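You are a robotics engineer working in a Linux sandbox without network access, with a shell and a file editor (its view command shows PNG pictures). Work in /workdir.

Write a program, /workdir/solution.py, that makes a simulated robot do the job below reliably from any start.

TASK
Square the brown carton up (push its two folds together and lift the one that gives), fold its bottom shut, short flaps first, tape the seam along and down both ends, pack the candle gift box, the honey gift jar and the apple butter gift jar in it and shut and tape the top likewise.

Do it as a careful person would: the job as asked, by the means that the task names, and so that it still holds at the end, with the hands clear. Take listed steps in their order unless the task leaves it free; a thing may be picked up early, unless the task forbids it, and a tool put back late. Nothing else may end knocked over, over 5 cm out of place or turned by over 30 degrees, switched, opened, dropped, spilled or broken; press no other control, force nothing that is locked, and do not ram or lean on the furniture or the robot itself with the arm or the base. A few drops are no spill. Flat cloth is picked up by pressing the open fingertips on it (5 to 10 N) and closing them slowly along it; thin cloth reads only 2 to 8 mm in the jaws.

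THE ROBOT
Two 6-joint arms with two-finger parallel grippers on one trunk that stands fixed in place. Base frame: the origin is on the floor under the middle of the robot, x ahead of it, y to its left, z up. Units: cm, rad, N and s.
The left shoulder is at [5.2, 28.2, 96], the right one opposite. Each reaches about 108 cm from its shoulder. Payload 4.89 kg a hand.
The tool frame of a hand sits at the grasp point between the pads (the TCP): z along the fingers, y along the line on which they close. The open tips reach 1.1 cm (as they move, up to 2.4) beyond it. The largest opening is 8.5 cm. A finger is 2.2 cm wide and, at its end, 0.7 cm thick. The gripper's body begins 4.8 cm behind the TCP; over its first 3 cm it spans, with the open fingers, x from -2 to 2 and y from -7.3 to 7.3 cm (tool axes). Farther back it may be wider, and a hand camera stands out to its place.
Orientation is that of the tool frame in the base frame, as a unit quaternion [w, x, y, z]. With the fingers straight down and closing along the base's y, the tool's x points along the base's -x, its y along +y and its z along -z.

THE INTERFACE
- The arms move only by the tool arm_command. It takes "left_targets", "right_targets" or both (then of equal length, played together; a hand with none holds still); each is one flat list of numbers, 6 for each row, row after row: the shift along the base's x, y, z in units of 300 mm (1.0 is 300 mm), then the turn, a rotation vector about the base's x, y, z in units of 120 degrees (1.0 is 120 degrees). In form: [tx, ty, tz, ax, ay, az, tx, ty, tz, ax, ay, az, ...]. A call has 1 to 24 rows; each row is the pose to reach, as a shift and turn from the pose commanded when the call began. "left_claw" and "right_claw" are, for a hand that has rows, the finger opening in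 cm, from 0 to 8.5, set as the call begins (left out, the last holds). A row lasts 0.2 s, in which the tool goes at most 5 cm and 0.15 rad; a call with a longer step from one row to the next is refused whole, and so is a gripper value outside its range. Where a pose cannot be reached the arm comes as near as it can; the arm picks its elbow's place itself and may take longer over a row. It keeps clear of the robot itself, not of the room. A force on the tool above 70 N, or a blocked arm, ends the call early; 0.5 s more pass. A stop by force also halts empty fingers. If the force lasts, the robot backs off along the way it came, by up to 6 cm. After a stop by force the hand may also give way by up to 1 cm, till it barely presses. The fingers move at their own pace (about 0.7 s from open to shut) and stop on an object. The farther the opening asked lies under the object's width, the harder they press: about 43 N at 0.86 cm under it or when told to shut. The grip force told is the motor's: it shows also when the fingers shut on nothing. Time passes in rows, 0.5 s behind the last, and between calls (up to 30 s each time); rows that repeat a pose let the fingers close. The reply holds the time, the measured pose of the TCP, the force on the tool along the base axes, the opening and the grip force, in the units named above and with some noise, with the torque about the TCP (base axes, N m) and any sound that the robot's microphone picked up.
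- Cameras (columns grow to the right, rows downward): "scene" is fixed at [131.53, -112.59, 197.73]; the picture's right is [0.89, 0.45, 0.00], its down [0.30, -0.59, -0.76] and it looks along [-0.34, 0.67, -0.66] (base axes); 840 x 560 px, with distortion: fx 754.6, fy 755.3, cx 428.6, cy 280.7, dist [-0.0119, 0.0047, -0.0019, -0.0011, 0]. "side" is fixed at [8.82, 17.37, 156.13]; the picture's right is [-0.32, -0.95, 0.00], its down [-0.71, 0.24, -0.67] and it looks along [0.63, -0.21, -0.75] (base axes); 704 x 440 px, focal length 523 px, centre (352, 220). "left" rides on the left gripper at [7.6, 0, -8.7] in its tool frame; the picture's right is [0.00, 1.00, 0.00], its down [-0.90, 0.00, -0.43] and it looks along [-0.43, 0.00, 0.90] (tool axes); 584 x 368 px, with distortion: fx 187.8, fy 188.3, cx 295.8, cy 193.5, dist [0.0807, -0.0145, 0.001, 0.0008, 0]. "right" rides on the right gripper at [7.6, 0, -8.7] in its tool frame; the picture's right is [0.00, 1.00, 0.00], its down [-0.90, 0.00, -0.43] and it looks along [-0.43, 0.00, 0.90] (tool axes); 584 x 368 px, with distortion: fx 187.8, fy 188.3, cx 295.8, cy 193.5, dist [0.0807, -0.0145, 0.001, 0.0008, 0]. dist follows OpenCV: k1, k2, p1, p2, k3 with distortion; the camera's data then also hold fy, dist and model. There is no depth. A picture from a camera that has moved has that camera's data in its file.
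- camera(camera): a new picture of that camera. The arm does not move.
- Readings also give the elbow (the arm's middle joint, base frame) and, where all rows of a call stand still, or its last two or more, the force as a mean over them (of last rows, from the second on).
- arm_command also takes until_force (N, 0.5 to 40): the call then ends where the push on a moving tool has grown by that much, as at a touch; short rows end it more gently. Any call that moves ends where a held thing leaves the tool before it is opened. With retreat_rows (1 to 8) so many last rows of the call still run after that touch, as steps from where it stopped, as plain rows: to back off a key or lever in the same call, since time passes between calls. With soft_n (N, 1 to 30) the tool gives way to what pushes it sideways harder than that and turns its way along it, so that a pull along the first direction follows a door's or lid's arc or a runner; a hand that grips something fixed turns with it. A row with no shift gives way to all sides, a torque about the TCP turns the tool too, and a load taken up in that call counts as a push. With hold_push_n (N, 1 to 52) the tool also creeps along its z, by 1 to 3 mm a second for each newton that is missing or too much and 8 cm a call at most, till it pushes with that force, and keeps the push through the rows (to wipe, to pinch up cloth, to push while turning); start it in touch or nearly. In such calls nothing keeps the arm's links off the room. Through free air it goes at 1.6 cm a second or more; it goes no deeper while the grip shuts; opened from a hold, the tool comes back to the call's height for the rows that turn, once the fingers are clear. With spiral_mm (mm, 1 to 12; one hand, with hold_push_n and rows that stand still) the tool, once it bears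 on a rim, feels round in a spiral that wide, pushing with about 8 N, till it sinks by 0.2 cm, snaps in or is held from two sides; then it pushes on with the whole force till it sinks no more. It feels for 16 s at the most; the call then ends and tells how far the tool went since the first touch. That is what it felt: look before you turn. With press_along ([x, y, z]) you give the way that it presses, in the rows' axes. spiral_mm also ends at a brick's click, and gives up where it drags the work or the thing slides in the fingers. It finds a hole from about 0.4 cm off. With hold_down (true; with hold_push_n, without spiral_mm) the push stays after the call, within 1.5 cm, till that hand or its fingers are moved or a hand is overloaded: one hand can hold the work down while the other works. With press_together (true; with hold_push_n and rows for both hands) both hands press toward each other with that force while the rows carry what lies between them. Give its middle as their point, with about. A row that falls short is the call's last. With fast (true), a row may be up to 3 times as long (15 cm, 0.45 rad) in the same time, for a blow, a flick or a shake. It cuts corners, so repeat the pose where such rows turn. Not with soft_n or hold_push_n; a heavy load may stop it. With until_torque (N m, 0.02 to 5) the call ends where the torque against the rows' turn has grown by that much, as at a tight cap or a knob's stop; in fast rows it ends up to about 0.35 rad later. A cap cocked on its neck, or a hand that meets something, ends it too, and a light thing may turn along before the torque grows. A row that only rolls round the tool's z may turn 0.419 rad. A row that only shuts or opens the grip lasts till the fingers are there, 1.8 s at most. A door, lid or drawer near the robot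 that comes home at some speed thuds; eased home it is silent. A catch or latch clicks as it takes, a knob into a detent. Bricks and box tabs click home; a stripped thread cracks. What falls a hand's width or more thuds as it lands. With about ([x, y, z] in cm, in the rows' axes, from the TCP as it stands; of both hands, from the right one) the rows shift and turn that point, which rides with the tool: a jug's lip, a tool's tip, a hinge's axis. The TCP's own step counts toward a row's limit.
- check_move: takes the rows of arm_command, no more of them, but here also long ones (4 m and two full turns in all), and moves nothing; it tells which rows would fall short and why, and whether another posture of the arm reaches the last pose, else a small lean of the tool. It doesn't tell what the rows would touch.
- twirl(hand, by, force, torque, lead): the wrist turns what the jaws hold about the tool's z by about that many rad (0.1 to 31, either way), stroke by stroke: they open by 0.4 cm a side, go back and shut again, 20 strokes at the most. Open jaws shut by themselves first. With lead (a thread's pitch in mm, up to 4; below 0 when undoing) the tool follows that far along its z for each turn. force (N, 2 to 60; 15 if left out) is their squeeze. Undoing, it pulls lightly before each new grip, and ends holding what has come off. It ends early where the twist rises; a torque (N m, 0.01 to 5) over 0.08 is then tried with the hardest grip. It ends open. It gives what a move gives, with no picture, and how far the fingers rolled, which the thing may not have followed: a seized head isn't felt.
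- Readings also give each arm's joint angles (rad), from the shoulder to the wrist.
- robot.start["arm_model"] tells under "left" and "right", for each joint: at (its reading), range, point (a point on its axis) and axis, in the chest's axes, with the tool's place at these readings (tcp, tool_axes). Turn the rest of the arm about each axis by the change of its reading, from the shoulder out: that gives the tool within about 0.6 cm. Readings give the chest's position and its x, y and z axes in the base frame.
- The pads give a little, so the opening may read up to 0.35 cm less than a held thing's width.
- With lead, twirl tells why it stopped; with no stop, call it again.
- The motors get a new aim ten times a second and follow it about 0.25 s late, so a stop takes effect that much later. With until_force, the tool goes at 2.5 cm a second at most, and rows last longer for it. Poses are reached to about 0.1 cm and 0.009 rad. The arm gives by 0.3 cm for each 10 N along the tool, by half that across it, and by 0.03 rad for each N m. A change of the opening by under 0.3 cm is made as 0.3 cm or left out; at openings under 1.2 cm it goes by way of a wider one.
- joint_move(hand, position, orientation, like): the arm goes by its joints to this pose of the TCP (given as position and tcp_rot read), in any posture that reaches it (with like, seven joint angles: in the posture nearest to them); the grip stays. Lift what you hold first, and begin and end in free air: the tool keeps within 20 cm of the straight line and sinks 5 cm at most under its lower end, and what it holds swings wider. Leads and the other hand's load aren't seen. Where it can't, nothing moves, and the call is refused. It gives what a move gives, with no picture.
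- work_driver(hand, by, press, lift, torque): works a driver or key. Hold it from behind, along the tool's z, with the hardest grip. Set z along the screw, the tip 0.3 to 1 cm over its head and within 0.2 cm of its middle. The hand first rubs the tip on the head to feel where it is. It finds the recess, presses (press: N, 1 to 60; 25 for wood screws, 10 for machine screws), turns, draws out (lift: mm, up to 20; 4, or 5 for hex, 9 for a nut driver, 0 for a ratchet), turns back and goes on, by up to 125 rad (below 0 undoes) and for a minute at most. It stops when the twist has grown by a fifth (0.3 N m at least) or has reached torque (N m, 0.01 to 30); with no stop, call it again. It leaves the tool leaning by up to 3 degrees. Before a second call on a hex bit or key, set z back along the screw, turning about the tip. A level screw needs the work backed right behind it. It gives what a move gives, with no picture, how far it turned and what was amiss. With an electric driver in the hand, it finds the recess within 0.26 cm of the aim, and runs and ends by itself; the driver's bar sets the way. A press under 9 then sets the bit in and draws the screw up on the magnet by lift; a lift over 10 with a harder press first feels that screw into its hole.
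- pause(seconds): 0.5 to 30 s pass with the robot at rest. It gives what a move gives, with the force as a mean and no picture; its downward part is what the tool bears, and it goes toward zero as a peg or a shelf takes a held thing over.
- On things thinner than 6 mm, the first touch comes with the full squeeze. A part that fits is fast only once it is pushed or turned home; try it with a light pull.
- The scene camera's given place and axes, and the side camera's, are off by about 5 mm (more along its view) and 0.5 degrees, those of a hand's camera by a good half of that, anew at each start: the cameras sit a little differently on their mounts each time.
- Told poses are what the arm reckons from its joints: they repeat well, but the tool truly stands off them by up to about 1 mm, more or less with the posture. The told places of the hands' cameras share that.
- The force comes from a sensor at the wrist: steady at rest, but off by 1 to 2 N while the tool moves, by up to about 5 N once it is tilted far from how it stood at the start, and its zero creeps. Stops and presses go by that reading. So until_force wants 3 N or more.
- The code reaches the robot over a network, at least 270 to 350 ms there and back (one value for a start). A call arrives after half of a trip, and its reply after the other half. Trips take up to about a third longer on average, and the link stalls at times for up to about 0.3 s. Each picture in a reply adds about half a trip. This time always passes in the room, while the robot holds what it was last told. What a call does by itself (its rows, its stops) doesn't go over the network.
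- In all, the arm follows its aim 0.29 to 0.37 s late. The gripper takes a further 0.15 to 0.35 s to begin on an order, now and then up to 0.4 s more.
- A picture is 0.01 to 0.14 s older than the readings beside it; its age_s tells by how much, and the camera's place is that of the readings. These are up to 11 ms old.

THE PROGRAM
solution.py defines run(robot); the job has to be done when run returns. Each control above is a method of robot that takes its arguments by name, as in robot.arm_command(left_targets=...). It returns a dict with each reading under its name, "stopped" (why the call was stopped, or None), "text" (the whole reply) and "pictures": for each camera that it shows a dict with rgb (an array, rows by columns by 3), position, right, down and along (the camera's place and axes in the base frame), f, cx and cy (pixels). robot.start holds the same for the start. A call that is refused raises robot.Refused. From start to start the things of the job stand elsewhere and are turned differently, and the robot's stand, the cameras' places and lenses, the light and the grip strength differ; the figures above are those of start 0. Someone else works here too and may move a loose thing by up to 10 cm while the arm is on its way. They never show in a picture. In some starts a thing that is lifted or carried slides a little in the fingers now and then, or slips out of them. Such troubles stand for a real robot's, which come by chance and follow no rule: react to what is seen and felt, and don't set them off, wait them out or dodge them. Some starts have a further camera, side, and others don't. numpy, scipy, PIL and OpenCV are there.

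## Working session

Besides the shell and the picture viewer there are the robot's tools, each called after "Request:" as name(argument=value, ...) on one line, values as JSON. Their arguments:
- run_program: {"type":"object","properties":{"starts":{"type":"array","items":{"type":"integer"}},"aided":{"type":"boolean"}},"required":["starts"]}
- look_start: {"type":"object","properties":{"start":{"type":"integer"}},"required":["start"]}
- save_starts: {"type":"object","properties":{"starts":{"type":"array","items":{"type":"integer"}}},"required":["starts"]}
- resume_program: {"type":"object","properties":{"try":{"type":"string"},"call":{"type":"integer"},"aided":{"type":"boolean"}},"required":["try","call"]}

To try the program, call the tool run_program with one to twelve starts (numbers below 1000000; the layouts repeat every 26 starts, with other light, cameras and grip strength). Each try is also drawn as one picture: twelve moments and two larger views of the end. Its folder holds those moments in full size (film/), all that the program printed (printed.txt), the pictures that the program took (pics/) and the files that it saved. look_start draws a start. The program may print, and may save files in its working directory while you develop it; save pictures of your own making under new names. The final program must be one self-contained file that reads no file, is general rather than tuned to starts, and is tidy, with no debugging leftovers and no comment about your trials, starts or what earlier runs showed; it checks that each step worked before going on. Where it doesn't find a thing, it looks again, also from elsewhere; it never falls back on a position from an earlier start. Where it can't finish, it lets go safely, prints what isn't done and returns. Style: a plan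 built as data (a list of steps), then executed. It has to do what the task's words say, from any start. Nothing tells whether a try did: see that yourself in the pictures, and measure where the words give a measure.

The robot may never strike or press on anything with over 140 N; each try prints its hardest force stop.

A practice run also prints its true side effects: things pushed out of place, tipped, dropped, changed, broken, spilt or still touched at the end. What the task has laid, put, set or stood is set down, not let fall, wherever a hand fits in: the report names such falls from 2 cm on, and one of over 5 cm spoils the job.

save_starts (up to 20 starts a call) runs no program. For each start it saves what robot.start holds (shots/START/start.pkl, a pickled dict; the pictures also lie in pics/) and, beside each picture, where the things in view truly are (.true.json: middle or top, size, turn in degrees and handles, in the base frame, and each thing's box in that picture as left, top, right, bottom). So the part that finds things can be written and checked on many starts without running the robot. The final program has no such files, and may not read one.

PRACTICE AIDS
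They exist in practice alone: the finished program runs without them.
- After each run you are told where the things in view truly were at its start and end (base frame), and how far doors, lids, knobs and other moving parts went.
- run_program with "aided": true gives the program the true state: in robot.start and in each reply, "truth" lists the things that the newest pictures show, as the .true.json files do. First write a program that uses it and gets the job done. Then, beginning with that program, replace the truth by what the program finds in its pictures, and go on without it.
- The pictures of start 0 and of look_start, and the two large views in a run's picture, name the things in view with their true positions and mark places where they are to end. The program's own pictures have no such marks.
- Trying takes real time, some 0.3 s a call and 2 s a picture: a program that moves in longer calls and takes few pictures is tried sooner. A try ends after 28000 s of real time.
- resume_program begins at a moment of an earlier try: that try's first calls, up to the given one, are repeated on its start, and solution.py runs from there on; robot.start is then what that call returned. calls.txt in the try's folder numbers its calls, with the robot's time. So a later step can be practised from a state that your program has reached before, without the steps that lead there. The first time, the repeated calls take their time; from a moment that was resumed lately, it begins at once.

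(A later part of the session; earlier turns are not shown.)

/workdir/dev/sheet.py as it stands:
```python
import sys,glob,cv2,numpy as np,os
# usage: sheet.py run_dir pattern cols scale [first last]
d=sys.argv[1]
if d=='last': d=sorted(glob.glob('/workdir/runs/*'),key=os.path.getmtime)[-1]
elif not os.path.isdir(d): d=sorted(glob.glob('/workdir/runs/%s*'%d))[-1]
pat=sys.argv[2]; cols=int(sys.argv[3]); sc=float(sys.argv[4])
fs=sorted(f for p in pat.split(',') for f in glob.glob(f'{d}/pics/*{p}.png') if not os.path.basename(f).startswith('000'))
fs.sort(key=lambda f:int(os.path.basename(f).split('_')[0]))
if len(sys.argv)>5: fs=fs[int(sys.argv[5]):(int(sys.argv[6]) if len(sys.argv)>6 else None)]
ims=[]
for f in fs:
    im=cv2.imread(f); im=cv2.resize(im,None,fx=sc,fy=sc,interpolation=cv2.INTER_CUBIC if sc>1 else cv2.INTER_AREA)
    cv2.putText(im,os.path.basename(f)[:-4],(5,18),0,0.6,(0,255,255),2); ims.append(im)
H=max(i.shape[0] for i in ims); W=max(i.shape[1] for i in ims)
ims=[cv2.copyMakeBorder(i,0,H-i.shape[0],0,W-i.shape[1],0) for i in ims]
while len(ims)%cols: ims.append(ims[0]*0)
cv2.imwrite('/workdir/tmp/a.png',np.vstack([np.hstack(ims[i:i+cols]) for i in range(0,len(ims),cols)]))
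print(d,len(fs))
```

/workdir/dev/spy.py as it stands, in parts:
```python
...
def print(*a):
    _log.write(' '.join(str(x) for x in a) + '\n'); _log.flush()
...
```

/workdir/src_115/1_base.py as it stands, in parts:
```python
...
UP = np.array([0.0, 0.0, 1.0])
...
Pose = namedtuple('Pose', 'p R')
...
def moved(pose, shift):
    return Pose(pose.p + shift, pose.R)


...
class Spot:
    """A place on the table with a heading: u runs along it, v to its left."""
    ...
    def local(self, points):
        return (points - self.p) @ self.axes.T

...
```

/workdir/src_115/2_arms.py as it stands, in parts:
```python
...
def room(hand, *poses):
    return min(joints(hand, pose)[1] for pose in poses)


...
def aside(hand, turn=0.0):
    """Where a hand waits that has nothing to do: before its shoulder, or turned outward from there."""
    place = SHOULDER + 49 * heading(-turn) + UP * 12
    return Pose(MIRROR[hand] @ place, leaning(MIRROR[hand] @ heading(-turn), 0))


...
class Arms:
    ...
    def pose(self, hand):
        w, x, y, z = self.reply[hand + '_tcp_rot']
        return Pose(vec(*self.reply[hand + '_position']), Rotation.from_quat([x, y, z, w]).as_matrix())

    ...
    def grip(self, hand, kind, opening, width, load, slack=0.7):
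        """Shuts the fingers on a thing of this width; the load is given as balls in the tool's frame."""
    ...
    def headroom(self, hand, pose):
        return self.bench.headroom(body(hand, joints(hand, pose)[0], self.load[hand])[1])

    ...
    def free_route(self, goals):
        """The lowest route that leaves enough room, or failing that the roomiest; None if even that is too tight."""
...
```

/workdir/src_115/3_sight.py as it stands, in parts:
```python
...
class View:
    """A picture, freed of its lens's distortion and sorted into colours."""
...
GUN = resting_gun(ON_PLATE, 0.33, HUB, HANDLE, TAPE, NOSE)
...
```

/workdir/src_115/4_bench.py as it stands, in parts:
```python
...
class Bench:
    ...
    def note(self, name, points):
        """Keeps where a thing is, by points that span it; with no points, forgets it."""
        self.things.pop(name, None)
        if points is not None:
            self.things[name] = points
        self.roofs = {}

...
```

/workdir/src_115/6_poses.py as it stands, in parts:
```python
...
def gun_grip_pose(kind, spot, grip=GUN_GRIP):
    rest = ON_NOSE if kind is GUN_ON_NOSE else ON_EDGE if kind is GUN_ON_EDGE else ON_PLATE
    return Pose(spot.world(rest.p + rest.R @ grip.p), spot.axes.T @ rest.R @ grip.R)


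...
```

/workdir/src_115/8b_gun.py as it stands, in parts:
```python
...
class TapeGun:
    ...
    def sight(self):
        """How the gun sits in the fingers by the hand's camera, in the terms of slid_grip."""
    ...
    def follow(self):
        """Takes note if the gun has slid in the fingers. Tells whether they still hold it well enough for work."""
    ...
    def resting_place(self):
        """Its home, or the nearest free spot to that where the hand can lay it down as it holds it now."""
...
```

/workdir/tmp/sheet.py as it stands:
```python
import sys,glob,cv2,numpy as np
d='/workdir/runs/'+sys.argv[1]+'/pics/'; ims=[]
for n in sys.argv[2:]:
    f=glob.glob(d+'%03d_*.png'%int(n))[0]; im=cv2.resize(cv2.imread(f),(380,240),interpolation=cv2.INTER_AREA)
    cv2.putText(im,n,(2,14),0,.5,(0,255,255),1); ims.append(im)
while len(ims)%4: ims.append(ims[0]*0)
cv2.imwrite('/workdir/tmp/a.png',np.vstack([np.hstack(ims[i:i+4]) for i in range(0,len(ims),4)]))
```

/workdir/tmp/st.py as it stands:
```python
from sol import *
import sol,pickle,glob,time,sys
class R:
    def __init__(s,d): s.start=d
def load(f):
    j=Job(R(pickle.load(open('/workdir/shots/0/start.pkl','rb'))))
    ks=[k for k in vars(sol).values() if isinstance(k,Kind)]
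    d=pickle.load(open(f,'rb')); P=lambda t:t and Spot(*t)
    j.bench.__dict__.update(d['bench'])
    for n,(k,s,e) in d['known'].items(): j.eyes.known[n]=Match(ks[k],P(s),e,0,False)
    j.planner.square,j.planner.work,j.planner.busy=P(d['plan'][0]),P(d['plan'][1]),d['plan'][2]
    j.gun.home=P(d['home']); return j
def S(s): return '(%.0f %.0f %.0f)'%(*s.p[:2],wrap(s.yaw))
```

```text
truly, at the start (base frame, cm): brown carton middle [77.2, -8.2, 74.2], turned -56.0 degrees; candle gift box middle [53.6, 16.3, 75.6], turned -88.0 degrees; brown carton inside top [73.1, -10.9, 81.8], turned -56.0 degrees; honey gift jar middle [43.5, 8.3, 77.0], turned -163.0 degrees; apple butter gift jar middle [64.2, 10.2, 77.0], turned -156.0 degrees; brown carton back bottom flap middle [77.8, -25.8, 75.1], turned to 0.0 degrees (shut 90.0, open 0.0); brown carton right bottom flap middle [80.1, -28.5, 74.4], turned to -0.0 degrees (shut 90.0, open 0.0); brown carton back wall middle [85.6, -20.6, 75.1], turned to 178.0 degrees (shut 90.0, open 0.0); brown carton right wall middle [87.6, -23.5, 74.4], turned to 2.0 degrees (shut 90.0, open 0.0); brown carton left wall middle [75.2, -5.3, 74.8], turned to 2.0 degrees (shut 90.0, open 0.0); brown carton front bottom flap middle [69.4, -13.4, 74.2], turned to 0.0 degrees (shut 90.0, open 0.0); brown carton left top flap middle [82.7, -0.2, 74.8], turned to 0.0 degrees (shut 90.0, open 0.0); brown carton left bottom flap middle [67.8, -10.3, 74.8], turned to 0.0 degrees (shut 90.0, open 0.0); brown carton front top flap middle [85.0, -2.9, 74.2], turned to 0.0 degrees (shut 90.0, open 0.0); brown carton right top flap middle [95.0, -18.4, 74.4], turned to -0.0 degrees (shut 90.0, open 0.0); brown carton back top flap middle [93.4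, -15.3, 75.1], turned to 0.0 degrees (shut 90.0, open 0.0)
truly, at the end (base frame, cm): brown carton middle [71.6, -1.9, 79.7], turned -50.0 degrees; candle gift box middle [69.3, -12.1, 76.3], turned -138.0 degrees; brown carton inside top [65.8, -6.8, 74.8], turned -50.0 degrees; honey gift jar middle [67.6, -4.7, 77.4], turned -104.0 degrees; apple butter gift jar middle [62.7, -8.8, 77.4], turned 84.0 degrees; brown carton back top flap middle [63.2, -9.7, 85.3], turned to 90.3 degrees (shut 90.0, open 0.0); brown carton right top flap middle [70.6, -12.8, 84.9], turned to 90.5 degrees (shut 90.0, open 0.0); brown carton back wall middle [60.3, -12.2, 79.7], turned to 92.1 degrees (shut 90.0, open 0.0); brown carton right wall middle [73.2, -15.6, 79.7], turned to 87.9 degrees (shut 90.0, open 0.0)
truly, parts that move: brown carton back bottom flap turns from 90 (shut) to 0 (open) degrees: 0 at the start, 0 to 90.3 on the way, 90 at the end; brown carton right bottom flap turns from 90 (shut) to 0 (open) degrees: -0 at the start, -0 to 149 on the way, 89.7 at the end; brown carton back wall turns from 90 (shut) to 0 (open) degrees: 178 at the start, 45.7 to 178 on the way, 92.1 at the end; brown carton right wall turns from 90 (shut) to 0 (open) degrees: 2 at the start, 2 to 134.3 on the way, 87.9 at the end; brown carton left wall turns from 90 (shut) to 0 (open) degrees: 2 at the start, 2 to 134.3 on the way, 87.9 at the end; brown carton front bottom flap turns from 90 (shut) to 0 (open) degrees: 0 at the start, 0 to 90.4 on the way, 90 at the end; brown carton left top flap turns from 90 (shut) to 0 (open) degrees: 0 at the start, 0 to 151.3 on the way, 91.9 at the end; brown carton left bottom flap turns from 90 (shut) to 0 (open) degrees: 0 at the start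, 0 to 150.7 on the way, 89.7 at the end
The carton is packed and taped.

start 226: the program ran to its end; ended at 410 s after 163 calls; force stops 0; side effects: gift gun is still touched; picture: runs/115_start226/film.png
truly, at the start (base frame, cm): brown carton middle [72.0, -9.8, 74.2], turned -39.0 degrees; candle gift box middle [52.3, 15.0, 75.6], turned 80.0 degrees; brown carton inside top [68.8, -13.6, 81.8], turned -39.0 degrees; honey gift jar middle [37.5, 8.6, 77.0], turned 74.0 degrees; apple butter gift jar middle [46.7, 2.0, 77.0], turned -151.0 degrees; brown carton back bottom flap middle [77.6, -26.5, 75.1], turned to 0.0 degrees (shut 90.0, open 0.0); brown carton right bottom flap middle [80.6, -28.5, 74.4], turned to -0.0 degrees (shut 90.0, open 0.0); brown carton front bottom flap middle [66.0, -17.0, 74.2], turned to 0.0 degrees (shut 90.0, open 0.0); brown carton left bottom flap middle [63.6, -14.5, 74.8], turned to 0.0 degrees (shut 90.0, open 0.0); brown carton back wall middle [83.6, -19.3, 75.1], turned to 178.0 degrees (shut 90.0, open 0.0); brown carton right wall middle [86.3, -21.5, 74.4], turned to 2.0 degrees (shut 90.0, open 0.0); brown carton left top flap middle [75.0, -0.6, 74.8], turned to 0.0 degrees (shut 90.0, open 0.0); brown carton left wall middle [69.3, -7.5, 74.8], turned to 2.0 degrees (shut 90.0, open 0.0)
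truly, at the end (base frame, cm): brown carton middle [59.8, -14.9, 87.1], turned -46.0 degrees; candle gift box middle [56.1, 24.1, 75.6], turned -180.0 degrees; brown carton inside top [65.3, -9.5, 92.1], turned -46.0 degrees; honey gift jar middle [37.5, 8.6, 77.0], turned 74.0 degrees; apple butter gift jar middle [40.1, 22.0, 77.0], turned -131.0 degrees; red tape gun middle [83.3, -25.0, 86.1], turned 113.0 degrees; brown carton left bottom flap middle [60.2, -4.3, 92.1], turned to 92.9 degrees (shut 90.0, open 0.0); brown carton left wall middle [57.5, -1.5, 87.1], turned to 89.7 degrees (shut 90.0, open 0.0); brown carton right wall middle [73.1, -17.6, 87.1], turned to 89.7 degrees (shut 90.0, open 0.0); brown carton front bottom flap middle [62.0, -12.8, 95.0], turned to 53.3 degrees (shut 90.0, open 0.0); brown carton right bottom flap middle [70.5, -14.8, 92.4], turned to 88.7 degrees (shut 90.0, open 0.0); brown carton back bottom flap middle [68.7, -6.3, 95.0], turned to 53.3 degrees (shut 90.0, open 0.0); brown carton back wall middle [70.9, -4.2, 87.1], turned to 90.3 degrees (shut 90.0, open 0.0); brown carton right top flap middle [73.1, -17.6, 78.2], turned to -0.0 degrees (shut 90.0, open 0.0); brown carton left top flap middle [57.5, -1.5, 78.2], turned to -0.0 degrees (shut 90.0, open 0.0); brown carton front top flap middle [59.8, -14.9, 77.8], turned to 0.5 degrees (shut 90.0, open 0.0)
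truly, parts that move: brown carton back bottom flap turns from 90 (shut) to 0 (open) degrees: 0 at the start, 0 to 90.3 on the way, 53.3 at the end; brown carton right bottom flap turns from 90 (shut) to 0 (open) degrees: -0 at the start, -0 to 146.7 on the way, 88.7 at the end; brown carton front bottom flap turns from 90 (shut) to 0 (open) degrees: 0 at the start, 0 to 90.3 on the way, 53.3 at the end; brown carton left bottom flap turns from 90 (shut) to 0 (open) degrees: 0 at the start, 0 to 153.1 on the way, 92.9 at the end; brown carton back wall turns from 90 (shut) to 0 (open) degrees: 178 at the start, 45.8 to 178 on the way, 90.3 at the end; brown carton right wall turns from 90 (shut) to 0 (open) degrees: 2 at the start, 2 to 134.2 on the way, 89.7 at the end; brown carton left top flap turns from 90 (shut) to 0 (open) degrees: 0 at the start, 0 to 0 on the way, -0 at the end; brown carton left wall turns from 90 (shut) to 0 (open) degrees: 2 at the start, 2 to 134.2 on the way, 89.7 at the end
clear the way: the candle gift box has slipped from the left hand
tape the bottom: the tape gun has slid too far in the fingers
letting go: there is no free way for the arms
tape the bottom: there is no free way for the arms
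letting go: there is no free way for the arms
tape the bottom: there is no free way for the arms
letting go: there is no free way for the arms
tape the bottom: there is no free way for the arms
letting go: there is no free way for the arms
tape the bottom: there is no free way for the arms
letting go: there is no free way for the arms
Not done: tape the bottom; lay the carton on its side; stand it on its bottom; spread the long top flaps; pack the candle gift box; pack the honey gift jar; pack the apple butter gift jar; fold the short top flaps; fold the long top flaps; tape the top; leave the tape gun in order; take the hands away

start 227: the program ran to its end; ended at 1227 s after 455 calls; force stops 0; side effects: none; picture: runs/115_start227/film.png
truly, at the start (base frame, cm): brown carton middle [74.1, -10.8, 74.2], turned -8.0 degrees; candle gift box middle [65.9, 26.8, 75.6], turned -51.0 degrees; brown carton inside top [73.5, -15.7, 81.8], turned -8.0 degrees; honey gift jar middle [62.3, 5.5, 77.0], turned 119.0 degrees; apple butter gift jar middle [50.5, 13.0, 77.0], turned -155.0 degrees; leaflet middle [96.2, 19.6, 87.3], turned -44.0 degrees; brown carton left bottom flap middle [69.5, -19.3, 74.8], turned to 0.0 degrees (shut 90.0, open 0.0); brown carton left top flap middle [71.8, -1.4, 74.8], turned to 0.0 degrees (shut 90.0, open 0.0); brown carton front bottom flap middle [72.9, -20.1, 74.2], turned to 0.0 degrees (shut 90.0, open 0.0); brown carton front top flap middle [75.4, -1.5, 74.2], turned to 0.0 degrees (shut 90.0, open 0.0); brown carton left wall middle [70.6, -10.4, 74.8], turned to 2.0 degrees (shut 90.0, open 0.0); brown carton back bottom flap middle [87.7, -22.1, 75.1], turned to 0.0 degrees (shut 90.0,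 open 0.0); brown carton back top flap middle [90.2, -3.5, 75.1], turned to 0.0 degrees (shut 90.0, open 0.0); brown carton back wall middle [89.0, -12.8, 75.1], turned to 178.0 degrees (shut 90.0, open 0.0)
truly, at the end (base frame, cm): brown carton middle [72.3, -1.3, 79.7], turned -49.0 degrees; candle gift box middle [70.6, -10.8, 76.3], turned -138.0 degrees; brown carton inside top [66.5, -6.3, 74.8], turned -49.0 degrees; honey gift jar middle [69.2, -3.7, 77.4], turned -163.0 degrees; apple butter gift jar middle [63.8, -8.3, 77.4], turned 87.0 degrees; brown carton back top flap middle [63.8, -9.1, 85.3], turned to 90.3 degrees (shut 90.0, open 0.0); brown carton right top flap middle [71.4, -12.0, 84.8], turned to 91.2 degrees (shut 90.0, open 0.0); brown carton back wall middle [60.9, -11.6, 79.7], turned to 91.2 degrees (shut 90.0, open 0.0); brown carton right wall middle [74.0, -14.9, 79.7], turned to 88.8 degrees (shut 90.0, open 0.0)
truly, parts that move: brown carton left bottom flap turns from 90 (shut) to 0 (open) degrees: 0 at the start, 0 to 148.7 on the way, 89.7 at the end; brown carton left top flap turns from 90 (shut) to 0 (open) degrees: 0 at the start, 0 to 146.7 on the way, 90.3 at the end; brown carton front bottom flap turns from 90 (shut) to 0 (open) degrees: 0 at the start, 0 to 90.4 on the way, 90 at the end; brown carton front top flap turns from 90 (shut) to 0 (open) degrees: 0 at the start, -79.2 to 90.4 on the way, 90.3 at the end; brown carton left wall turns from 90 (shut) to 0 (open) degrees: 2 at the start, 2 to 134.1 on the way, 88.8 at the end; brown carton back bottom flap turns from 90 (shut) to 0 (open) degrees: 0 at the start, 0 to 90.4 on the way, 90 at the end; brown carton back top flap turns from 90 (shut) to 0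 (open) degrees: 0 at the start, -79.6 to 90.4 on the way, 90.3 at the end; brown carton back wall turns from 90 (shut) to 0 (open) degrees: 178 at the start, 45.9 to 178 on the way, 91.2 at the end
The carton is packed and taped.

start 228: the program ran to its end; ended at 1224 s after 491 calls; force stops 0; side effects: none; picture: runs/115_start228/film.png
truly, at the start (base frame, cm): brown carton middle [76.7, -18.7, 74.2], turned -45.0 degrees; candle gift box middle [64.8, 11.7, 75.6], turned 151.0 degrees; brown carton inside top [73.2, -22.2, 81.8], turned -45.0 degrees; honey gift jar middle [75.9, 4.7, 77.0], turned 125.0 degrees; apple butter gift jar middle [63.5, -0.8, 77.0], turned 89.0 degrees; brown carton left bottom flap middle [67.9, -22.6, 74.8], turned to 0.0 degrees (shut 90.0, open 0.0); brown carton front bottom flap middle [70.1, -25.4, 74.2], turned to 0.0 degrees (shut 90.0, open 0.0); brown carton left wall middle [74.2, -16.3, 74.8], turned to 2.0 degrees (shut 90.0, open 0.0); brown carton back bottom flap middle [80.7, -36.0, 75.1], turned to 0.0 degrees (shut 90.0, open 0.0); brown carton right bottom flap middle [83.4, -38.2, 74.4], turned to -0.0 degrees (shut 90.0, open 0.0); brown carton left top flap middle [80.6, -9.9, 74.8], turned to 0.0 degrees (shut 90.0, open 0.0); brown carton back wall middle [87.3, -29.3, 75.1], turned to 178.0 degrees (shut 90.0, open 0.0); brown carton front top flap middle [83.4, -12.1, 74.2], turned to 0.0 degrees (shut 90.0, open 0.0); brown carton right wall middle [89.8, -31.8, 74.4], turned to 2.0 degrees (shut 90.0, open 0.0)
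truly, at the end (base frame, cm): brown carton middle [69.7, -5.3, 79.7], turned -45.0 degrees; candle gift box middle [68.8, -14.7, 76.3], turned 47.0 degrees; honey gift jar middle [66.5, -8.0, 77.4], turned -89.0 degrees; brown carton back top flap middle [61.7, -13.7, 85.3], turned to 90.3 degrees (shut 90.0, open 0.0); brown carton right top flap middle [69.5, -16.1, 84.9], turned to 90.0 degrees (shut 90.0, open 0.0); brown carton back wall middle [59.0, -16.4, 79.7], turned to 90.8 degrees (shut 90.0, open 0.0); brown carton right wall middle [72.2, -18.8, 79.7], turned to 89.2 degrees (shut 90.0, open 0.0); brown carton front top flap middle [67.0, -8.0, 85.3], turned to 90.3 degrees (shut 90.0, open 0.0); brown carton left top flap middle [59.1, -5.6, 84.9], turned to 90.0 degrees (shut 90.0, open 0.0); brown carton back bottom flap middle [61.7, -13.7, 74.2], turned to 90.0 degrees (shut 90.0, open 0.0)
truly, parts that move: brown carton left bottom flap turns from 90 (shut) to 0 (open) degrees: 0 at the start, 0 to 148.2 on the way, 89.7 at the end; brown carton front bottom flap turns from 90 (shut) to 0 (open) degrees: 0 at the start, 0 to 90.4 on the way, 90 at the end; brown carton left wall turns from 90 (shut) to 0 (open) degrees: 2 at the start, 2 to 133.2 on the way, 89.2 at the end; brown carton back bottom flap turns from 90 (shut) to 0 (open) degrees: 0 at the start, 0 to 90.4 on the way, 90 at the end; brown carton right bottom flap turns from 90 (shut) to 0 (open) degrees: -0 at the start, -0 to 151 on the way, 89.7 at the end; brown carton left top flap turns from 90 (shut) to 0 (open) degrees: 0 at the start, 0 to 146.9 on the way, 90 at the end; brown carton back wall turns from 90 (shut) to 0 (open) degrees: 178 at the start, 46.8 to 178 on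 the way, 90.8 at the end; brown carton front top flap turns from 90 (shut) to 0 (open) degrees: 0 at the start, -79.6 to 90.3 on the way, 90.3 at the end
clear the way: the candle gift box is no longer under the hand
tape the bottom: the tape gun has slipped from the right hand
The carton is packed and taped.

start 229: the program ran to its end; ended at 1221 s after 464 calls; force stops 0; side effects: none; picture: runs/115_start229/film.png
truly, at the start (base frame, cm): brown carton middle [75.1, -7.6, 74.2], turned -32.0 degrees; candle gift box middle [46.5, 1.1, 75.6], turned -67.0 degrees; brown carton inside top [72.5, -11.8, 81.8], turned -32.0 degrees; honey gift jar middle [63.6, 24.0, 77.0], turned -42.0 degrees; apple butter gift jar middle [52.0, 9.4, 77.0], turned 129.0 degrees; brown carton left bottom flap middle [67.3, -13.3, 74.8], turned to 0.0 degrees (shut 90.0, open 0.0); brown carton front bottom flap middle [70.1, -15.5, 74.2], turned to 0.0 degrees (shut 90.0, open 0.0); brown carton left wall middle [72.2, -5.7, 74.8], turned to 2.0 degrees (shut 90.0, open 0.0); brown carton back bottom flap middle [82.7, -23.5, 75.1], turned to 0.0 degrees (shut 90.0, open 0.0); brown carton left top flap middle [77.0, 1.9, 74.8], turned to 0.0 degrees (shut 90.0, open 0.0); brown carton right bottom flap middle [85.9, -25.1, 74.4], turned to -0.0 degrees (shut 90.0, open 0.0); brown carton back wall middle [87.8, -15.6, 75.1], turned to 178.0 degrees (shut 90.0, open 0.0); brown carton front top flap middle [80.2, 0.3, 74.2], turned to 0.0 degrees (shut 90.0, open 0.0); brown carton right wall middle [90.8, -17.5, 74.4], turned to 2.0 degrees (shut 90.0, open 0.0)
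truly, at the end (base frame, cm): brown carton middle [72.4, -0.8, 79.7], turned -48.0 degrees; candle gift box middle [71.0, -10.2, 76.3], turned 43.0 degrees; brown carton inside top [66.6, -6.0, 74.8], turned -48.0 degrees; honey gift jar middle [68.9, -3.1, 77.4], turned -1.0 degrees; apple butter gift jar middle [63.6, -7.8, 77.4], turned 10.0 degrees; brown carton back top flap middle [64.0, -8.8, 85.3], turned to 90.3 degrees (shut 90.0, open 0.0); brown carton right top flap middle [71.6, -11.6, 84.9], turned to 90.0 degrees (shut 90.0, open 0.0); brown carton back wall middle [61.2, -11.4, 79.7], turned to 91.4 degrees (shut 90.0, open 0.0); brown carton right wall middle [74.2, -14.4, 79.7], turned to 88.6 degrees (shut 90.0, open 0.0)
truly, parts that move: brown carton left bottom flap turns from 90 (shut) to 0 (open) degrees: 0 at the start, 0 to 148.7 on the way, 89.7 at the end; brown carton front bottom flap turns from 90 (shut) to 0 (open) degrees: 0 at the start, 0 to 90.4 on the way, 90 at the end; brown carton left wall turns from 90 (shut) to 0 (open) degrees: 2 at the start, 2 to 134.2 on the way, 88.6 at the end; brown carton back bottom flap turns from 90 (shut) to 0 (open) degrees: 0 at the start, 0 to 90.4 on the way, 90 at the end; brown carton left top flap turns from 90 (shut) to 0 (open) degrees: 0 at the start, 0 to 151.4 on the way, 91.9 at the end; brown carton right bottom flap turns from 90 (shut) to 0 (open) degrees: -0 at the start, -0.1 to 151.7 on the way, 89.7 at the end; brown carton back wall turns from 90 (shut) to 0 (open) degrees: 178 at the start, 45.8 to 178 on the way, 91.4 at the end; brown carton front top flap turns from 90 (shut) to 0 (open) degrees: 0 at the start, -78.8 to 90.3 on the way, 90.3 at the end
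clear the way: the apple butter gift jar is no longer under the hand
The carton is packed and taped.

start 230: the program ran to its end; ended at 441 s after 176 calls; force stops 0; side effects: gift gun is still touched; picture: runs/115_start230/film.png
truly, at the start (base frame, cm): brown carton middle [80.0, -13.8, 74.2], turned -50.0 degrees; candle gift box middle [68.2, 12.0, 75.6], turned -73.0 degrees; brown carton inside top [76.1, -17.0, 81.8], turned -50.0 degrees; honey gift jar middle [60.7, 3.6, 77.0], turned 127.0 degrees; apple butter gift jar middle [50.9, 4.9, 77.0], turned -138.0 degrees; brown carton left bottom flap middle [70.8, -16.9, 74.8], turned to 0.0 degrees (shut 90.0, open 0.0); brown carton front bottom flap middle [72.7, -19.8, 74.2], turned to 0.0 degrees (shut 90.0, open 0.0); brown carton back bottom flap middle [82.3, -31.4, 75.1], turned to 0.0 degrees (shut 90.0, open 0.0); brown carton left wall middle [77.7, -11.1, 74.8], turned to 2.0 degrees (shut 90.0, open 0.0); brown carton right bottom flap middle [84.9, -33.8, 74.4], turned to -0.0 degrees (shut 90.0, open 0.0); brown carton back wall middle [89.5, -25.4, 75.1], turned to 178.0 degrees (shut 90.0, open 0.0); brown carton right wall middle [91.8, -28.1, 74.4], turned to 2.0 degrees (shut 90.0, open 0.0); brown carton left top flap middle [84.6, -5.4, 74.8], turned to 0.0 degrees (shut 90.0, open 0.0)
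truly, at the end (base frame, cm): brown carton middle [59.2, -14.0, 87.1], turned -46.0 degrees; candle gift box middle [70.1, 23.9, 75.6], turned 0.0 degrees; brown carton inside top [64.7, -8.7, 92.1], turned -46.0 degrees; honey gift jar middle [54.3, 19.9, 77.0], turned 148.0 degrees; apple butter gift jar middle [40.1, 13.9, 77.0], turned -137.0 degrees; brown carton left bottom flap middle [59.7, -3.5, 92.3], turned to 89.6 degrees (shut 90.0, open 0.0); red tape gun middle [86.7, -28.4, 89.3], turned 48.0 degrees; brown carton left wall middle [57.1, -0.7, 87.1], turned to 88.7 degrees (shut 90.0, open 0.0); brown carton front bottom flap middle [61.4, -11.9, 95.0], turned to 53.2 degrees (shut 90.0, open 0.0); brown carton back bottom flap middle [68.3, -5.7, 95.0], turned to 53.2 degrees (shut 90.0, open 0.0); brown carton right bottom flap middle [70.0, -14.1, 92.2], turned to 92.3 degrees (shut 90.0, open 0.0); brown carton right wall middle [72.6, -16.9, 87.1], turned to 88.7 degrees (shut 90.0, open 0.0); brown carton back wall middle [70.5, -3.6, 87.1], turned to 91.3 degrees (shut 90.0, open 0.0); brown carton left top flap middle [57.2, -0.7, 78.2], turned to 0.4 degrees (shut 90.0, open 0.0); brown carton right top flap middle [72.5, -16.9, 78.2], turned to 0.5 degrees (shut 90.0, open 0.0); brown carton back top flap middle [70.5, -3.6, 77.8], turned to 0.2 degrees (shut 90.0, open 0.0)
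truly, parts that move: brown carton left bottom flap turns from 90 (shut) to 0 (open) degrees: 0 at the start, 0 to 147.7 on the way, 89.6 at the end; brown carton front bottom flap turns from 90 (shut) to 0 (open) degrees: 0 at the start, 0 to 90.3 on the way, 53.2 at the end; brown carton back bottom flap turns from 90 (shut) to 0 (open) degrees: 0 at the start, 0 to 90.3 on the way, 53.2 at the end; brown carton left wall turns from 90 (shut) to 0 (open) degrees: 2 at the start, 2 to 133.5 on the way, 88.7 at the end; brown carton right bottom flap turns from 90 (shut) to 0 (open) degrees: -0 at the start, -0.1 to 152 on the way, 92.3 at the end; brown carton back wall turns from 90 (shut) to 0 (open) degrees: 178 at the start, 46.5 to 178 on the way, 91.3 at the end; brown carton right wall turns from 90 (shut) to 0 (open) degrees: 2 at the start, 2 to 133.5 on the way, 88.7 at the end; brown carton left top flap turns from 90 (shut) to 0 (open) degrees: 0 at the start, 0 to 0.4 on the way, 0.4 at the end
clear the way: the candle gift box is no longer under the hand
tape the bottom: the tape gun has slid too far in the fingers
letting go: there is no free way for the arms
tape the bottom: there is no free way for the arms
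letting go: there is no free way for the arms
tape the bottom: there is no free way for the arms
letting go: there is no free way for the arms
tape the bottom: there is no free way for the arms
letting go: there is no free way for the arms
tape the bottom: there is no free way for the arms
letting go: there is no free way for the arms
Not done: tape the bottom; lay the carton on its side; stand it on its bottom; spread the long top flaps; pack the candle gift box; pack the honey gift jar; pack the apple butter gift jar; fold the short top flaps; fold the long top flaps; tape the top; leave the tape gun in order; take the hands away

start 231: the program ran to its end; ended at 1195 s after 447 calls; force stops 0; side effects: none; picture: runs/115_start231/film.png
truly, at the start (base frame, cm): brown carton middle [72.6, -6.7, 74.2], turned -49.0 degrees; candle gift box middle [44.9, 8.8, 75.6], turned 90.0 degrees; brown carton inside top [68.9, -10.0, 81.8], turned -49.0 degrees; honey gift jar middle [60.3, 10.5, 77.0], turned 102.0 degrees; apple butter gift jar middle [39.0, 19.6, 77.0], turned -152.0 degrees; brown carton back bottom flap middle [75.5, -24.1, 75.1], turned to 0.0 degrees (shut 90.0, open 0.0); brown carton front bottom flap middle [65.6, -12.9, 74.2], turned to 0.0 degrees (shut 90.0, open 0.0); brown carton left bottom flap middle [63.6, -10.0, 74.8], turned to 0.0 degrees (shut 90.0, open 0.0); brown carton right bottom flap middle [78.1, -26.5, 74.4], turned to -0.0 degrees (shut 90.0, open 0.0); brown carton back wall middle [82.5, -17.9, 75.1], turned to 178.0 degrees (shut 90.0, open 0.0); brown carton left wall middle [70.3, -4.1, 74.8], turned to 2.0 degrees (shut 90.0, open 0.0); brown carton right wall middle [84.9, -20.6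, 74.4], turned to 2.0 degrees (shut 90.0, open 0.0); brown carton back top flap middle [89.6, -11.7, 75.1], turned to 0.0 degrees (shut 90.0, open 0.0); brown carton front top flap middle [79.7, -0.5, 74.2], turned to 0.0 degrees (shut 90.0, open 0.0); brown carton left top flap middle [77.1, 1.9, 74.8], turned to 0.0 degrees (shut 90.0, open 0.0); brown carton right top flap middle [91.6, -14.6, 74.4], turned to -0.0 degrees (shut 90.0, open 0.0)
truly, at the end (base frame, cm): brown carton middle [70.7, -4.2, 79.7], turned -45.0 degrees; candle gift box middle [69.4, -13.8, 76.3], turned -133.0 degrees; brown carton inside top [65.3, -9.7, 74.8], turned -45.0 degrees; honey gift jar middle [67.1, -7.0, 77.4], turned 170.0 degrees; apple butter gift jar middle [62.5, -11.9, 77.4], turned 95.0 degrees; brown carton back top flap middle [62.7, -12.5, 85.3], turned to 90.3 degrees (shut 90.0, open 0.0); brown carton right top flap middle [70.6, -15.0, 84.9], turned to 90.4 degrees (shut 90.0, open 0.0); brown carton back wall middle [60.0, -15.3, 79.7], turned to 90.8 degrees (shut 90.0, open 0.0); brown carton right wall middle [73.3, -17.6, 79.7], turned to 89.2 degrees (shut 90.0, open 0.0); brown carton front top flap middle [68.0, -6.9, 85.3], turned to 90.3 degrees (shut 90.0, open 0.0); brown carton left top flap middle [60.2, -4.5, 84.9], turned to 90.5 degrees (shut 90.0, open 0.0)
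truly, parts that move: brown carton back bottom flap turns from 90 (shut) to 0 (open) degrees: 0 at the start, 0 to 90.4 on the way, 90 at the end; brown carton front bottom flap turns from 90 (shut) to 0 (open) degrees: 0 at the start, 0 to 90.4 on the way, 90 at the end; brown carton left bottom flap turns from 90 (shut) to 0 (open) degrees: 0 at the start, 0 to 147 on the way, 89.7 at the end; brown carton right bottom flap turns from 90 (shut) to 0 (open) degrees: -0 at the start, -0.1 to 151.6 on the way, 89.7 at the end; brown carton back wall turns from 90 (shut) to 0 (open) degrees: 178 at the start, 46.3 to 178 on the way, 90.8 at the end; brown carton left wall turns from 90 (shut) to 0 (open) degrees: 2 at the start, 2 to 133.7 on the way, 89.2 at the end; brown carton right wall turns from 90 (shut) to 0 (open) degrees: 2 at the start, 2 to 133.7 on the way, 89.2 at the end; brown carton back top flap turns from 90 (shut) to 0 (open) degrees: 0 at the start, -79.9 to 90.4 on the way, 90.3 at the end
The carton is packed and taped.

start 232: the program ran to its end; ended at 1224 s after 470 calls; force stops 0; side effects: none; picture: runs/115_start232/film.png
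truly, at the start (base frame, cm): brown carton middle [79.3, -6.2, 74.2], turned -57.0 degrees; candle gift box middle [67.3, 25.5, 75.6], turned -64.0 degrees; brown carton inside top [75.1, -9.0, 81.8], turned -57.0 degrees; honey gift jar middle [65.3, 5.5, 77.0], turned 136.0 degrees; apple butter gift jar middle [52.3, 13.8, 77.0], turned -91.0 degrees; brown carton front bottom flap middle [71.4, -11.4, 74.2], turned to 0.0 degrees (shut 90.0, open 0.0); brown carton left bottom flap middle [69.8, -8.2, 74.8], turned to 0.0 degrees (shut 90.0, open 0.0); brown carton back bottom flap middle [79.6, -23.9, 75.1], turned to 0.0 degrees (shut 90.0, open 0.0); brown carton right bottom flap middle [81.8, -26.7, 74.4], turned to -0.0 degrees (shut 90.0, open 0.0); brown carton left wall middle [77.4, -3.3, 74.8], turned to 2.0 degrees (shut 90.0, open 0.0); brown carton back wall middle [87.5, -18.8, 75.1], turned to 178.0 degrees (shut 90.0, open 0.0); brown carton right wall middle [89.4, -21.8, 74.4], turned to 2.0 degrees (shut 90.0, open 0.0)
truly, at the end (base frame, cm): brown carton middle [73.9, 1.1, 79.7], turned -47.0 degrees; candle gift box middle [72.2, -8.2, 76.3], turned 44.0 degrees; brown carton inside top [68.2, -4.1, 74.8], turned -47.0 degrees; honey gift jar middle [70.5, -1.2, 77.4], turned -120.0 degrees; apple butter gift jar middle [65.0, -6.3, 77.4], turned 153.0 degrees; brown carton back top flap middle [65.6, -7.0, 85.3], turned to 90.3 degrees (shut 90.0, open 0.0); brown carton back wall middle [62.8, -9.6, 79.7], turned to 91.5 degrees (shut 90.0, open 0.0); brown carton right top flap middle [73.3, -9.8, 84.9], turned to 90.1 degrees (shut 90.0, open 0.0)
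truly, parts that move: brown carton front bottom flap turns from 90 (shut) to 0 (open) degrees: 0 at the start, 0 to 90.5 on the way, 90 at the end; brown carton left bottom flap turns from 90 (shut) to 0 (open) degrees: 0 at the start, 0 to 156.1 on the way, 91.8 at the end; brown carton back bottom flap turns from 90 (shut) to 0 (open) degrees: 0 at the start, 0 to 90.4 on the way, 90 at the end; brown carton right bottom flap turns from 90 (shut) to 0 (open) degrees: -0 at the start, -0 to 143.7 on the way, 89.7 at the end; brown carton left wall turns from 90 (shut) to 0 (open) degrees: 2 at the start, 2 to 133.9 on the way, 88.5 at the end; brown carton back wall turns from 90 (shut) to 0 (open) degrees: 178 at the start, 46.1 to 178 on the way, 91.5 at the end; brown carton right wall turns from 90 (shut) to 0 (open) degrees: 2 at the start, 2 to 133.9 on the way, 88.5 at the end; brown carton right top flap turns from 90 (shut) to 0 (open) degrees: -0 at the start, -0 to 146.8 on the way, 90.1 at the end
The carton is packed and taped.

start 233: the program ran to its end; ended at 1524 s after 551 calls; force stops 0; side effects: none; picture: runs/115_start233/film.png
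truly, at the start (base frame, cm): brown carton middle [82.4, -13.8, 74.2], turned -56.0 degrees; candle gift box middle [82.5, 15.8, 75.6], turned -37.0 degrees; brown carton inside top [78.3, -16.5, 81.8], turned -56.0 degrees; honey gift jar middle [63.2, -3.2, 77.0], turned -34.0 degrees; apple butter gift jar middle [66.0, 6.6, 77.0], turned -51.0 degrees; brown carton front bottom flap middle [74.6, -19.0, 74.2], turned to 0.0 degrees (shut 90.0, open 0.0); brown carton left bottom flap middle [73.0, -15.9, 74.8], turned to 0.0 degrees (shut 90.0, open 0.0); brown carton back bottom flap middle [83.1, -31.4, 75.1], turned to 0.0 degrees (shut 90.0, open 0.0); brown carton right bottom flap middle [85.4, -34.1, 74.4], turned to -0.0 degrees (shut 90.0, open 0.0)
truly, at the end (base frame, cm): brown carton middle [72.4, -1.6, 79.7], turned -49.0 degrees; candle gift box middle [70.7, -11.2, 76.3], turned 42.0 degrees; brown carton inside top [66.6, -6.6, 74.8], turned -49.0 degrees; honey gift jar middle [69.0, -4.1, 77.4], turned 25.0 degrees; apple butter gift jar middle [64.0, -8.3, 77.4], turned -111.0 degrees; brown carton back top flap middle [63.9, -9.4, 85.3], turned to 90.3 degrees (shut 90.0, open 0.0); brown carton right top flap middle [71.5, -12.4, 84.9], turned to 90.7 degrees (shut 90.0, open 0.0); brown carton back wall middle [61.0, -11.9, 79.7], turned to 91.3 degrees (shut 90.0, open 0.0); brown carton right wall middle [74.0, -15.2, 79.7], turned to 88.7 degrees (shut 90.0, open 0.0)
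truly, parts that move: brown carton front bottom flap turns from 90 (shut) to 0 (open) degrees: 0 at the start, 0 to 90.4 on the way, 90 at the end; brown carton left bottom flap turns from 90 (shut) to 0 (open) degrees: 0 at the start, 0 to 150.4 on the way, 89.7 at the end; brown carton back bottom flap turns from 90 (shut) to 0 (open) degrees: 0 at the start, 0 to 90.4 on the way, 90 at the end; brown carton right bottom flap turns from 90 (shut) to 0 (open) degrees: -0 at the start, -0.1 to 151 on the way, 89.7 at the end; brown carton back wall turns from 90 (shut) to 0 (open) degrees: 178 at the start, 45.9 to 178 on the way, 91.3 at the end; brown carton right wall turns from 90 (shut) to 0 (open) degrees: 2 at the start, 2 to 134.1 on the way, 88.7 at the end; brown carton right top flap turns from 90 (shut) to 0 (open) degrees: -0 at the start, -0 to 149.5 on the way, 90.7 at the end; brown carton back top flap turns from 90 (shut) to 0 (open) degrees: 0 at the start, -79.1 to 90.4 on the way, 90.3 at the end
The carton is packed and taped.
```

```bash
cd /workdir; for d in runs/115_*; do echo "$(basename $d): $(tr '\n' '|' < $d/printed.txt | cut -c1-330)"; done; python3 tmp/ends2.py 115
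```

```text
115_start222: The carton is packed and taped.|
115_start223: tape the bottom: the tape gun has slipped from the right hand|pack the apple butter gift jar: the apple butter gift jar has slipped from the left hand|tape the top: the tape gun is not to be found|tape the top: the tape gun is not to be found|tape the top: the tape gun is not to be found|tape the top: the tape gun is not to be f
115_start224: The carton is packed and taped.|
115_start225: The carton is packed and taped.|
115_start226: clear the way: the candle gift box has slipped from the left hand|tape the bottom: the tape gun has slid too far in the fingers|letting go: there is no free way for the arms|tape the bottom: there is no free way for the arms|letting go: there is no free way for the arms|tape the bottom: there is no free way for the arms|letting 
115_start227: The carton is packed and taped.|
115_start228: clear the way: the candle gift box is no longer under the hand|tape the bottom: the tape gun has slipped from the right hand|The carton is packed and taped.|
115_start229: clear the way: the apple butter gift jar is no longer under the hand|The carton is packed and taped.|
115_start230: clear the way: the candle gift box is no longer under the hand|tape the bottom: the tape gun has slid too far in the fingers|letting go: there is no free way for the arms|tape the bottom: there is no free way for the arms|letting go: there is no free way for the arms|tape the bottom: there is no free way for the arms|letting go:
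115_start231: The carton is packed and taped.|
115_start232: The carton is packed and taped.|
115_start233: The carton is packed and taped.|
Traceback (most recent call last):
  File "/workdir/tmp/ends2.py", line 16, in <module>
    bot.append(np.hstack([tile(d,f) for f in pairs[gaps[0]]])); top.append(np.hstack([tile(d,f) for f in pairs[-1]]))
                                                   ~~~~^^^
IndexError: list index out of range
```

```bash
cd /workdir; for n in 226 230; do ls runs/115_start$n/pics/*.png | tail -5 | xargs -n1 basename | tr '\n' ' '; tail -14 runs/115_start$n/calls.txt | tr '\n' ';'; echo; done; python3 - <<'E'
import glob,cv2,numpy as np
ims=[]
for n in (226,230):
    fs=sorted(glob.glob('/workdir/runs/115_start%d/pics/*_right.png'%n))[-3:]
    fs.append(sorted(glob.glob('/workdir/runs/115_start%d/film/*'%n))[-1])
    print(fs[-1])
    for f in fs:
        im=cv2.resize(cv2.imread(f),(480,302),interpolation=cv2.INTER_AREA); cv2.putText(im,f.split('/')[-1],(2,14),0,.5,(0,255,255),1); ims.append(im)
cv2.imwrite('/workdir/tmp/a.png',np.vstack([np.hstack(ims[i:i+4]) for i in range(0,len(ims),4)]))
E
```

```text
184_right.png 187_left.png 190_left.png 193_left.png 196_left.png 150 390.9 s camera;151 392.5 s arm_command;152 394.4 s arm_command;153 394.8 s camera;154 396.9 s arm_command;155 398.8 s arm_command;156 399.2 s camera;157 401.3 s arm_command;158 403.2 s arm_command;159 403.4 s camera;160 405.5 s arm_command;161 407.4 s arm_command;162 407.7 s camera;163 409.9 s arm_command;
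197_right.png 202_left.png 205_left.png 208_left.png 211_left.png 163 421.8 s arm_command;164 423.6 s arm_command;165 425.5 s arm_command;166 425.9 s camera;167 428.0 s arm_command;168 429.9 s arm_command;169 430.2 s camera;170 432.3 s arm_command;171 434.2 s arm_command;172 434.6 s camera;173 436.8 s arm_command;174 438.7 s arm_command;175 439.0 s camera;176 441.2 s arm_command;
/workdir/runs/115_start226/film/11_410s.png
/workdir/runs/115_start230/film/11_441s.png
```

View /workdir/tmp/a.png

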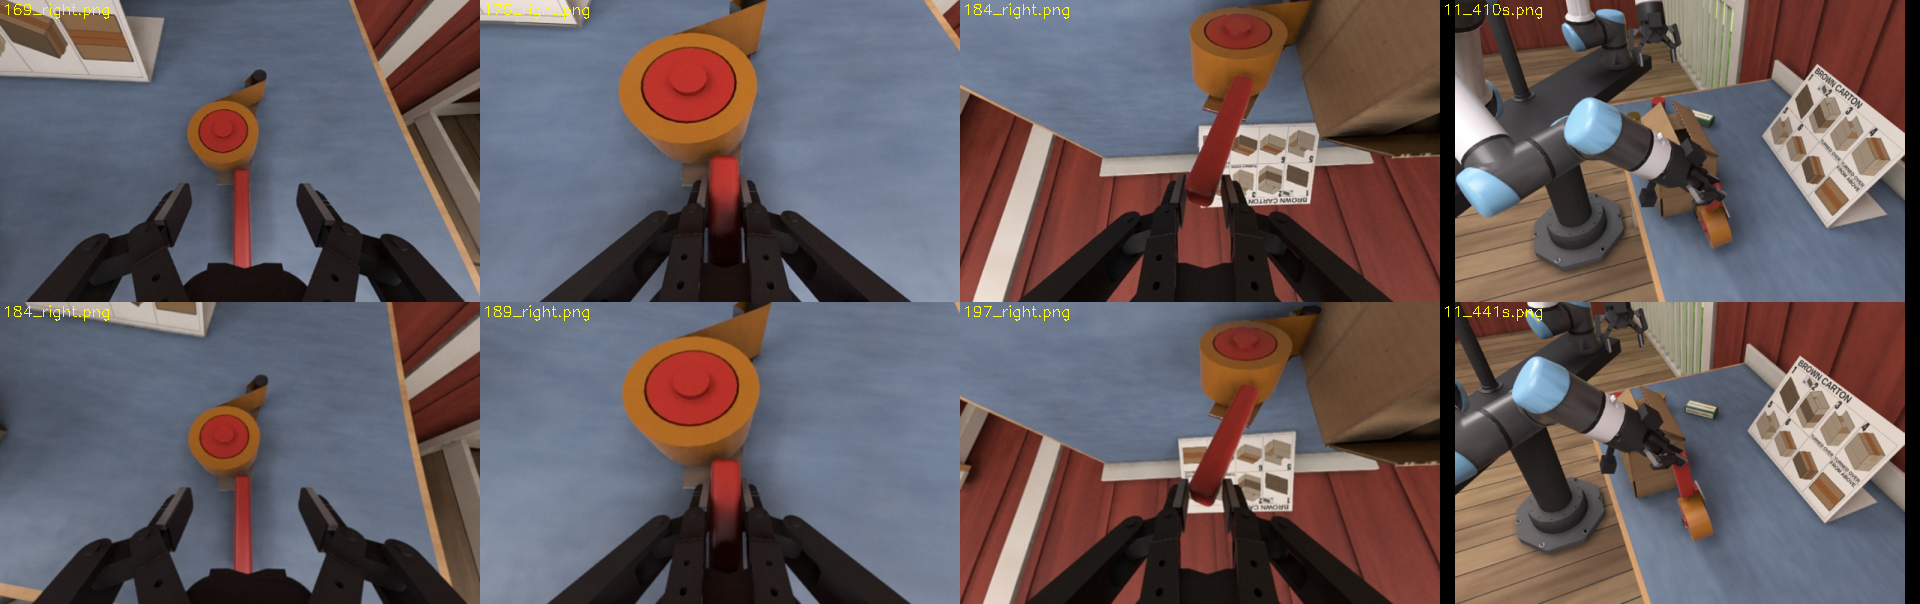

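```bash
cd /workdir/tmp; cat > t66.py <<'E'
from st import *
import json
from PIL import Image
def pic(f):
    d=json.load(open(f[:-4]+'.json')); d['rgb']=np.array(Image.open(f).convert('RGB')); return d
st=pickle.load(open('/workdir/shots/0/start.pkl','rb'))
def camrel(p,hand):
    A=np.array([p['right'],p['down'],p['along']]).T
    return hand.R.T@A, hand.R.T@(np.array(p['position'])-hand.p)
for n,a,b,sf in ((226,175,184,'071_start44'),(230,189,197,'107_start22')):
    j=load(sorted(glob.glob('/workdir/runs/%s/state_1??.pkl'%sf))[-1])
    A0,t0=camrel(st['pictures']['right'],j.arms.pose('right'))
    out=[]
    for k in (a,b):
        p=pic('/workdir/runs/115_start%d/pics/%d_right.png'%(n,k))
        A=np.array([p['right'],p['down'],p['along']]).T
        R=A@A0.T; u,_,vt=np.linalg.svd(R); R=u@vt
        hand=Pose(np.array(p['position'])-R@t0,R)
        j.arms.pose=lambda h,hand=hand:hand
        j.eyes.take=lambda *c,p=p:[View(p,j.bench,1.0)]
        out.append(j.gun.sight())
    print(n,out[0].round(1),out[1].round(1), 'hand',j.planner.work.local(hand.p).round(1))
    j.gun.first_sight=out[0]; print(j.gun.follow(), j.gun.grip.p.round(1))
    j.arms.aim['right']=hand; j.arms.held['right']=GUN; j.bench.note(GUN.name,None); j.arms.aim['left']=aside('left')
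    print('headroom',j.arms.headroom('right',hand), 'load z',[round((hand.p+hand.R@np.array(l[:3]))[2]-74-l[3],1) for l in j.arms.load['right']])
    j.gun.home=j.gun.home or Spot(100,-40,10)
    spot=j.gun.resting_place(); g=moved(gun_grip_pose(GUN,spot,j.gun.grip),UP*5); print(S(spot),g.p.round(1),g.R[:,2].round(2),room('right',g),j.arms.headroom('right',g))
    print(j.arms.free_route({'right':g}) is not None)
E
python3 t66.py; cd ..; tr '\n' ';' < runs/115_start223/calls.txt | cut -c1-10; ls runs/115_start223/film runs/115_start223/pics/*.png | xargs -n1 basename | tr '\n' ' ' | sed 's/.png//g; s/_right/r/g; s/_left/l/g; s/_scene/s/g' | cut -c1-1500
```

```text
226 [ 0.4 -0.2 -0.6  0.4] [  0.1  -6.9 -10.1  15.4] hand [28.2 -1.6 26.6]
False [11.   6.7 18.5]
headroom 2.7630062914408997 load z [np.float64(11.1), np.float64(2.8), np.float64(3.9), np.float64(3.1)]
(72 -30 40) [ 75.9 -17.6 100.4] [-0.38 -0.32 -0.87] 0.47429324184274435 -0.7999999999999998
False
230 [ 0.3 -0.4 -0.7  0.3] [10.1 -8.3 -6.6  1.5] hand [27.  -1.9 26.6]
False [-6.2  8.   7.2]
headroom -5.283291805519141 load z [np.float64(22.1), np.float64(1.5), np.float64(-1.6), np.float64(-5.3)]
(100 -40 10) [ 92.5 -33.2  89.1] [ 0.62  0.11 -0.78] 3.142538015826213 2.0999999999999774
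True
1 0.2 s ca
000l 000r 000s 000_side 001l 002r 003s 004_side 007l 008r 010l 011r 013s 014_side 017l 018r 020l 022r 023s 024_side 030l 034l 036l 047l 051l 054l 057l 067l 071l 074l 077l 088l 092l 093r 095l 096r 105l 106r 130l 132r 134l 135r 146l 147r 149l 150r 161l 162r 172l 173r 175r 178r 180r 185r 188l 194r 211r 215r 263l 265l 267r 270r 271s 272_side 274l 275r 277l 278r 279s 280_side 282l 283r 291l 292r 295l 296r 305l 306r 309l 310r 319l 320r 322l 323r 331l 332r 335l 339l 341l 353l 354r 356l 358l 359r 362l 365l 367l 379l 380r 383l 385l 386r 389l 392l 394l 400l 401r 403l 407l 409l 410s 411_side 413l 415l 417l 420l 423l 425l 437l 438r 440l 442l 443r 453l 454r 466l 467r 470r 472r 473s 474_side 476r 478r 479s 480_side 482l 483r 485l 486r 487s 488_side 490l 491r 493l 494r 495s 496_side 499l 500r 502l 503r 504s 505_side 509l 510r 513r 515r 516s 517_side 519r 521r 522s 523_side 525l 526r 528l 529r 530s 531_side 533l 534r 536l 537r 538s 539_side 542l 543r 545l 546r 547s 548_side 552l 553r 556r 558r 559s 560_side 562r 564r 565s 566_side 568l 569r 571l 572r 573s 574_side 576l 577r 579l 580r 581s 582_side 585l 586r 588l 589r 590s 591_side 595l 596r 599r 601r 602s 603_side 605r 607r 608s 609_side 611l 612r 614l 615r 616s 617_side 619l 620r 622l 623r 624s 625_side 628l 629r 631l 632r 633s 634_side 638l 639r 642r 644r 645s 646_side 648r 650r 651s 652_side 654l 655r 657l 658r 659s 660_side 662l 663r 665l 666r 667s 668_side 671l 672r 674l 675r 676s 677_side film: 00_0s 01_64s 02_204s 03_439s 04_688s 05_9
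```

```bash
cd /workdir; python3 tmp/sheet.py 115_start223 215 263 265 267 270 271 275 278 279 282 283 473; sed -n '225,250p' runs/115_start223/calls.txt | tr '\n' ';'
```

```text
225 535.8 s camera;226 538.8 s arm_command;227 539.0 s camera;228 542.3 s arm_command;229 542.6 s camera;230 543.1 s camera;231 543.6 s camera;232 550.1 s arm_command;233 550.4 s camera;234 550.9 s camera;235 555.0 s arm_command;236 555.2 s camera;237 555.7 s camera;238 556.2 s camera;239 556.7 s camera;240 564.7 s arm_command;241 565.0 s camera;242 565.5 s camera;243 568.3 s arm_command;244 572.6 s arm_command;245 575.3 s arm_command;246 577.5 s arm_command;247 579.4 s arm_command;248 582.1 s arm_command;249 584.8 s arm_command;250 585.1 s camera;
```

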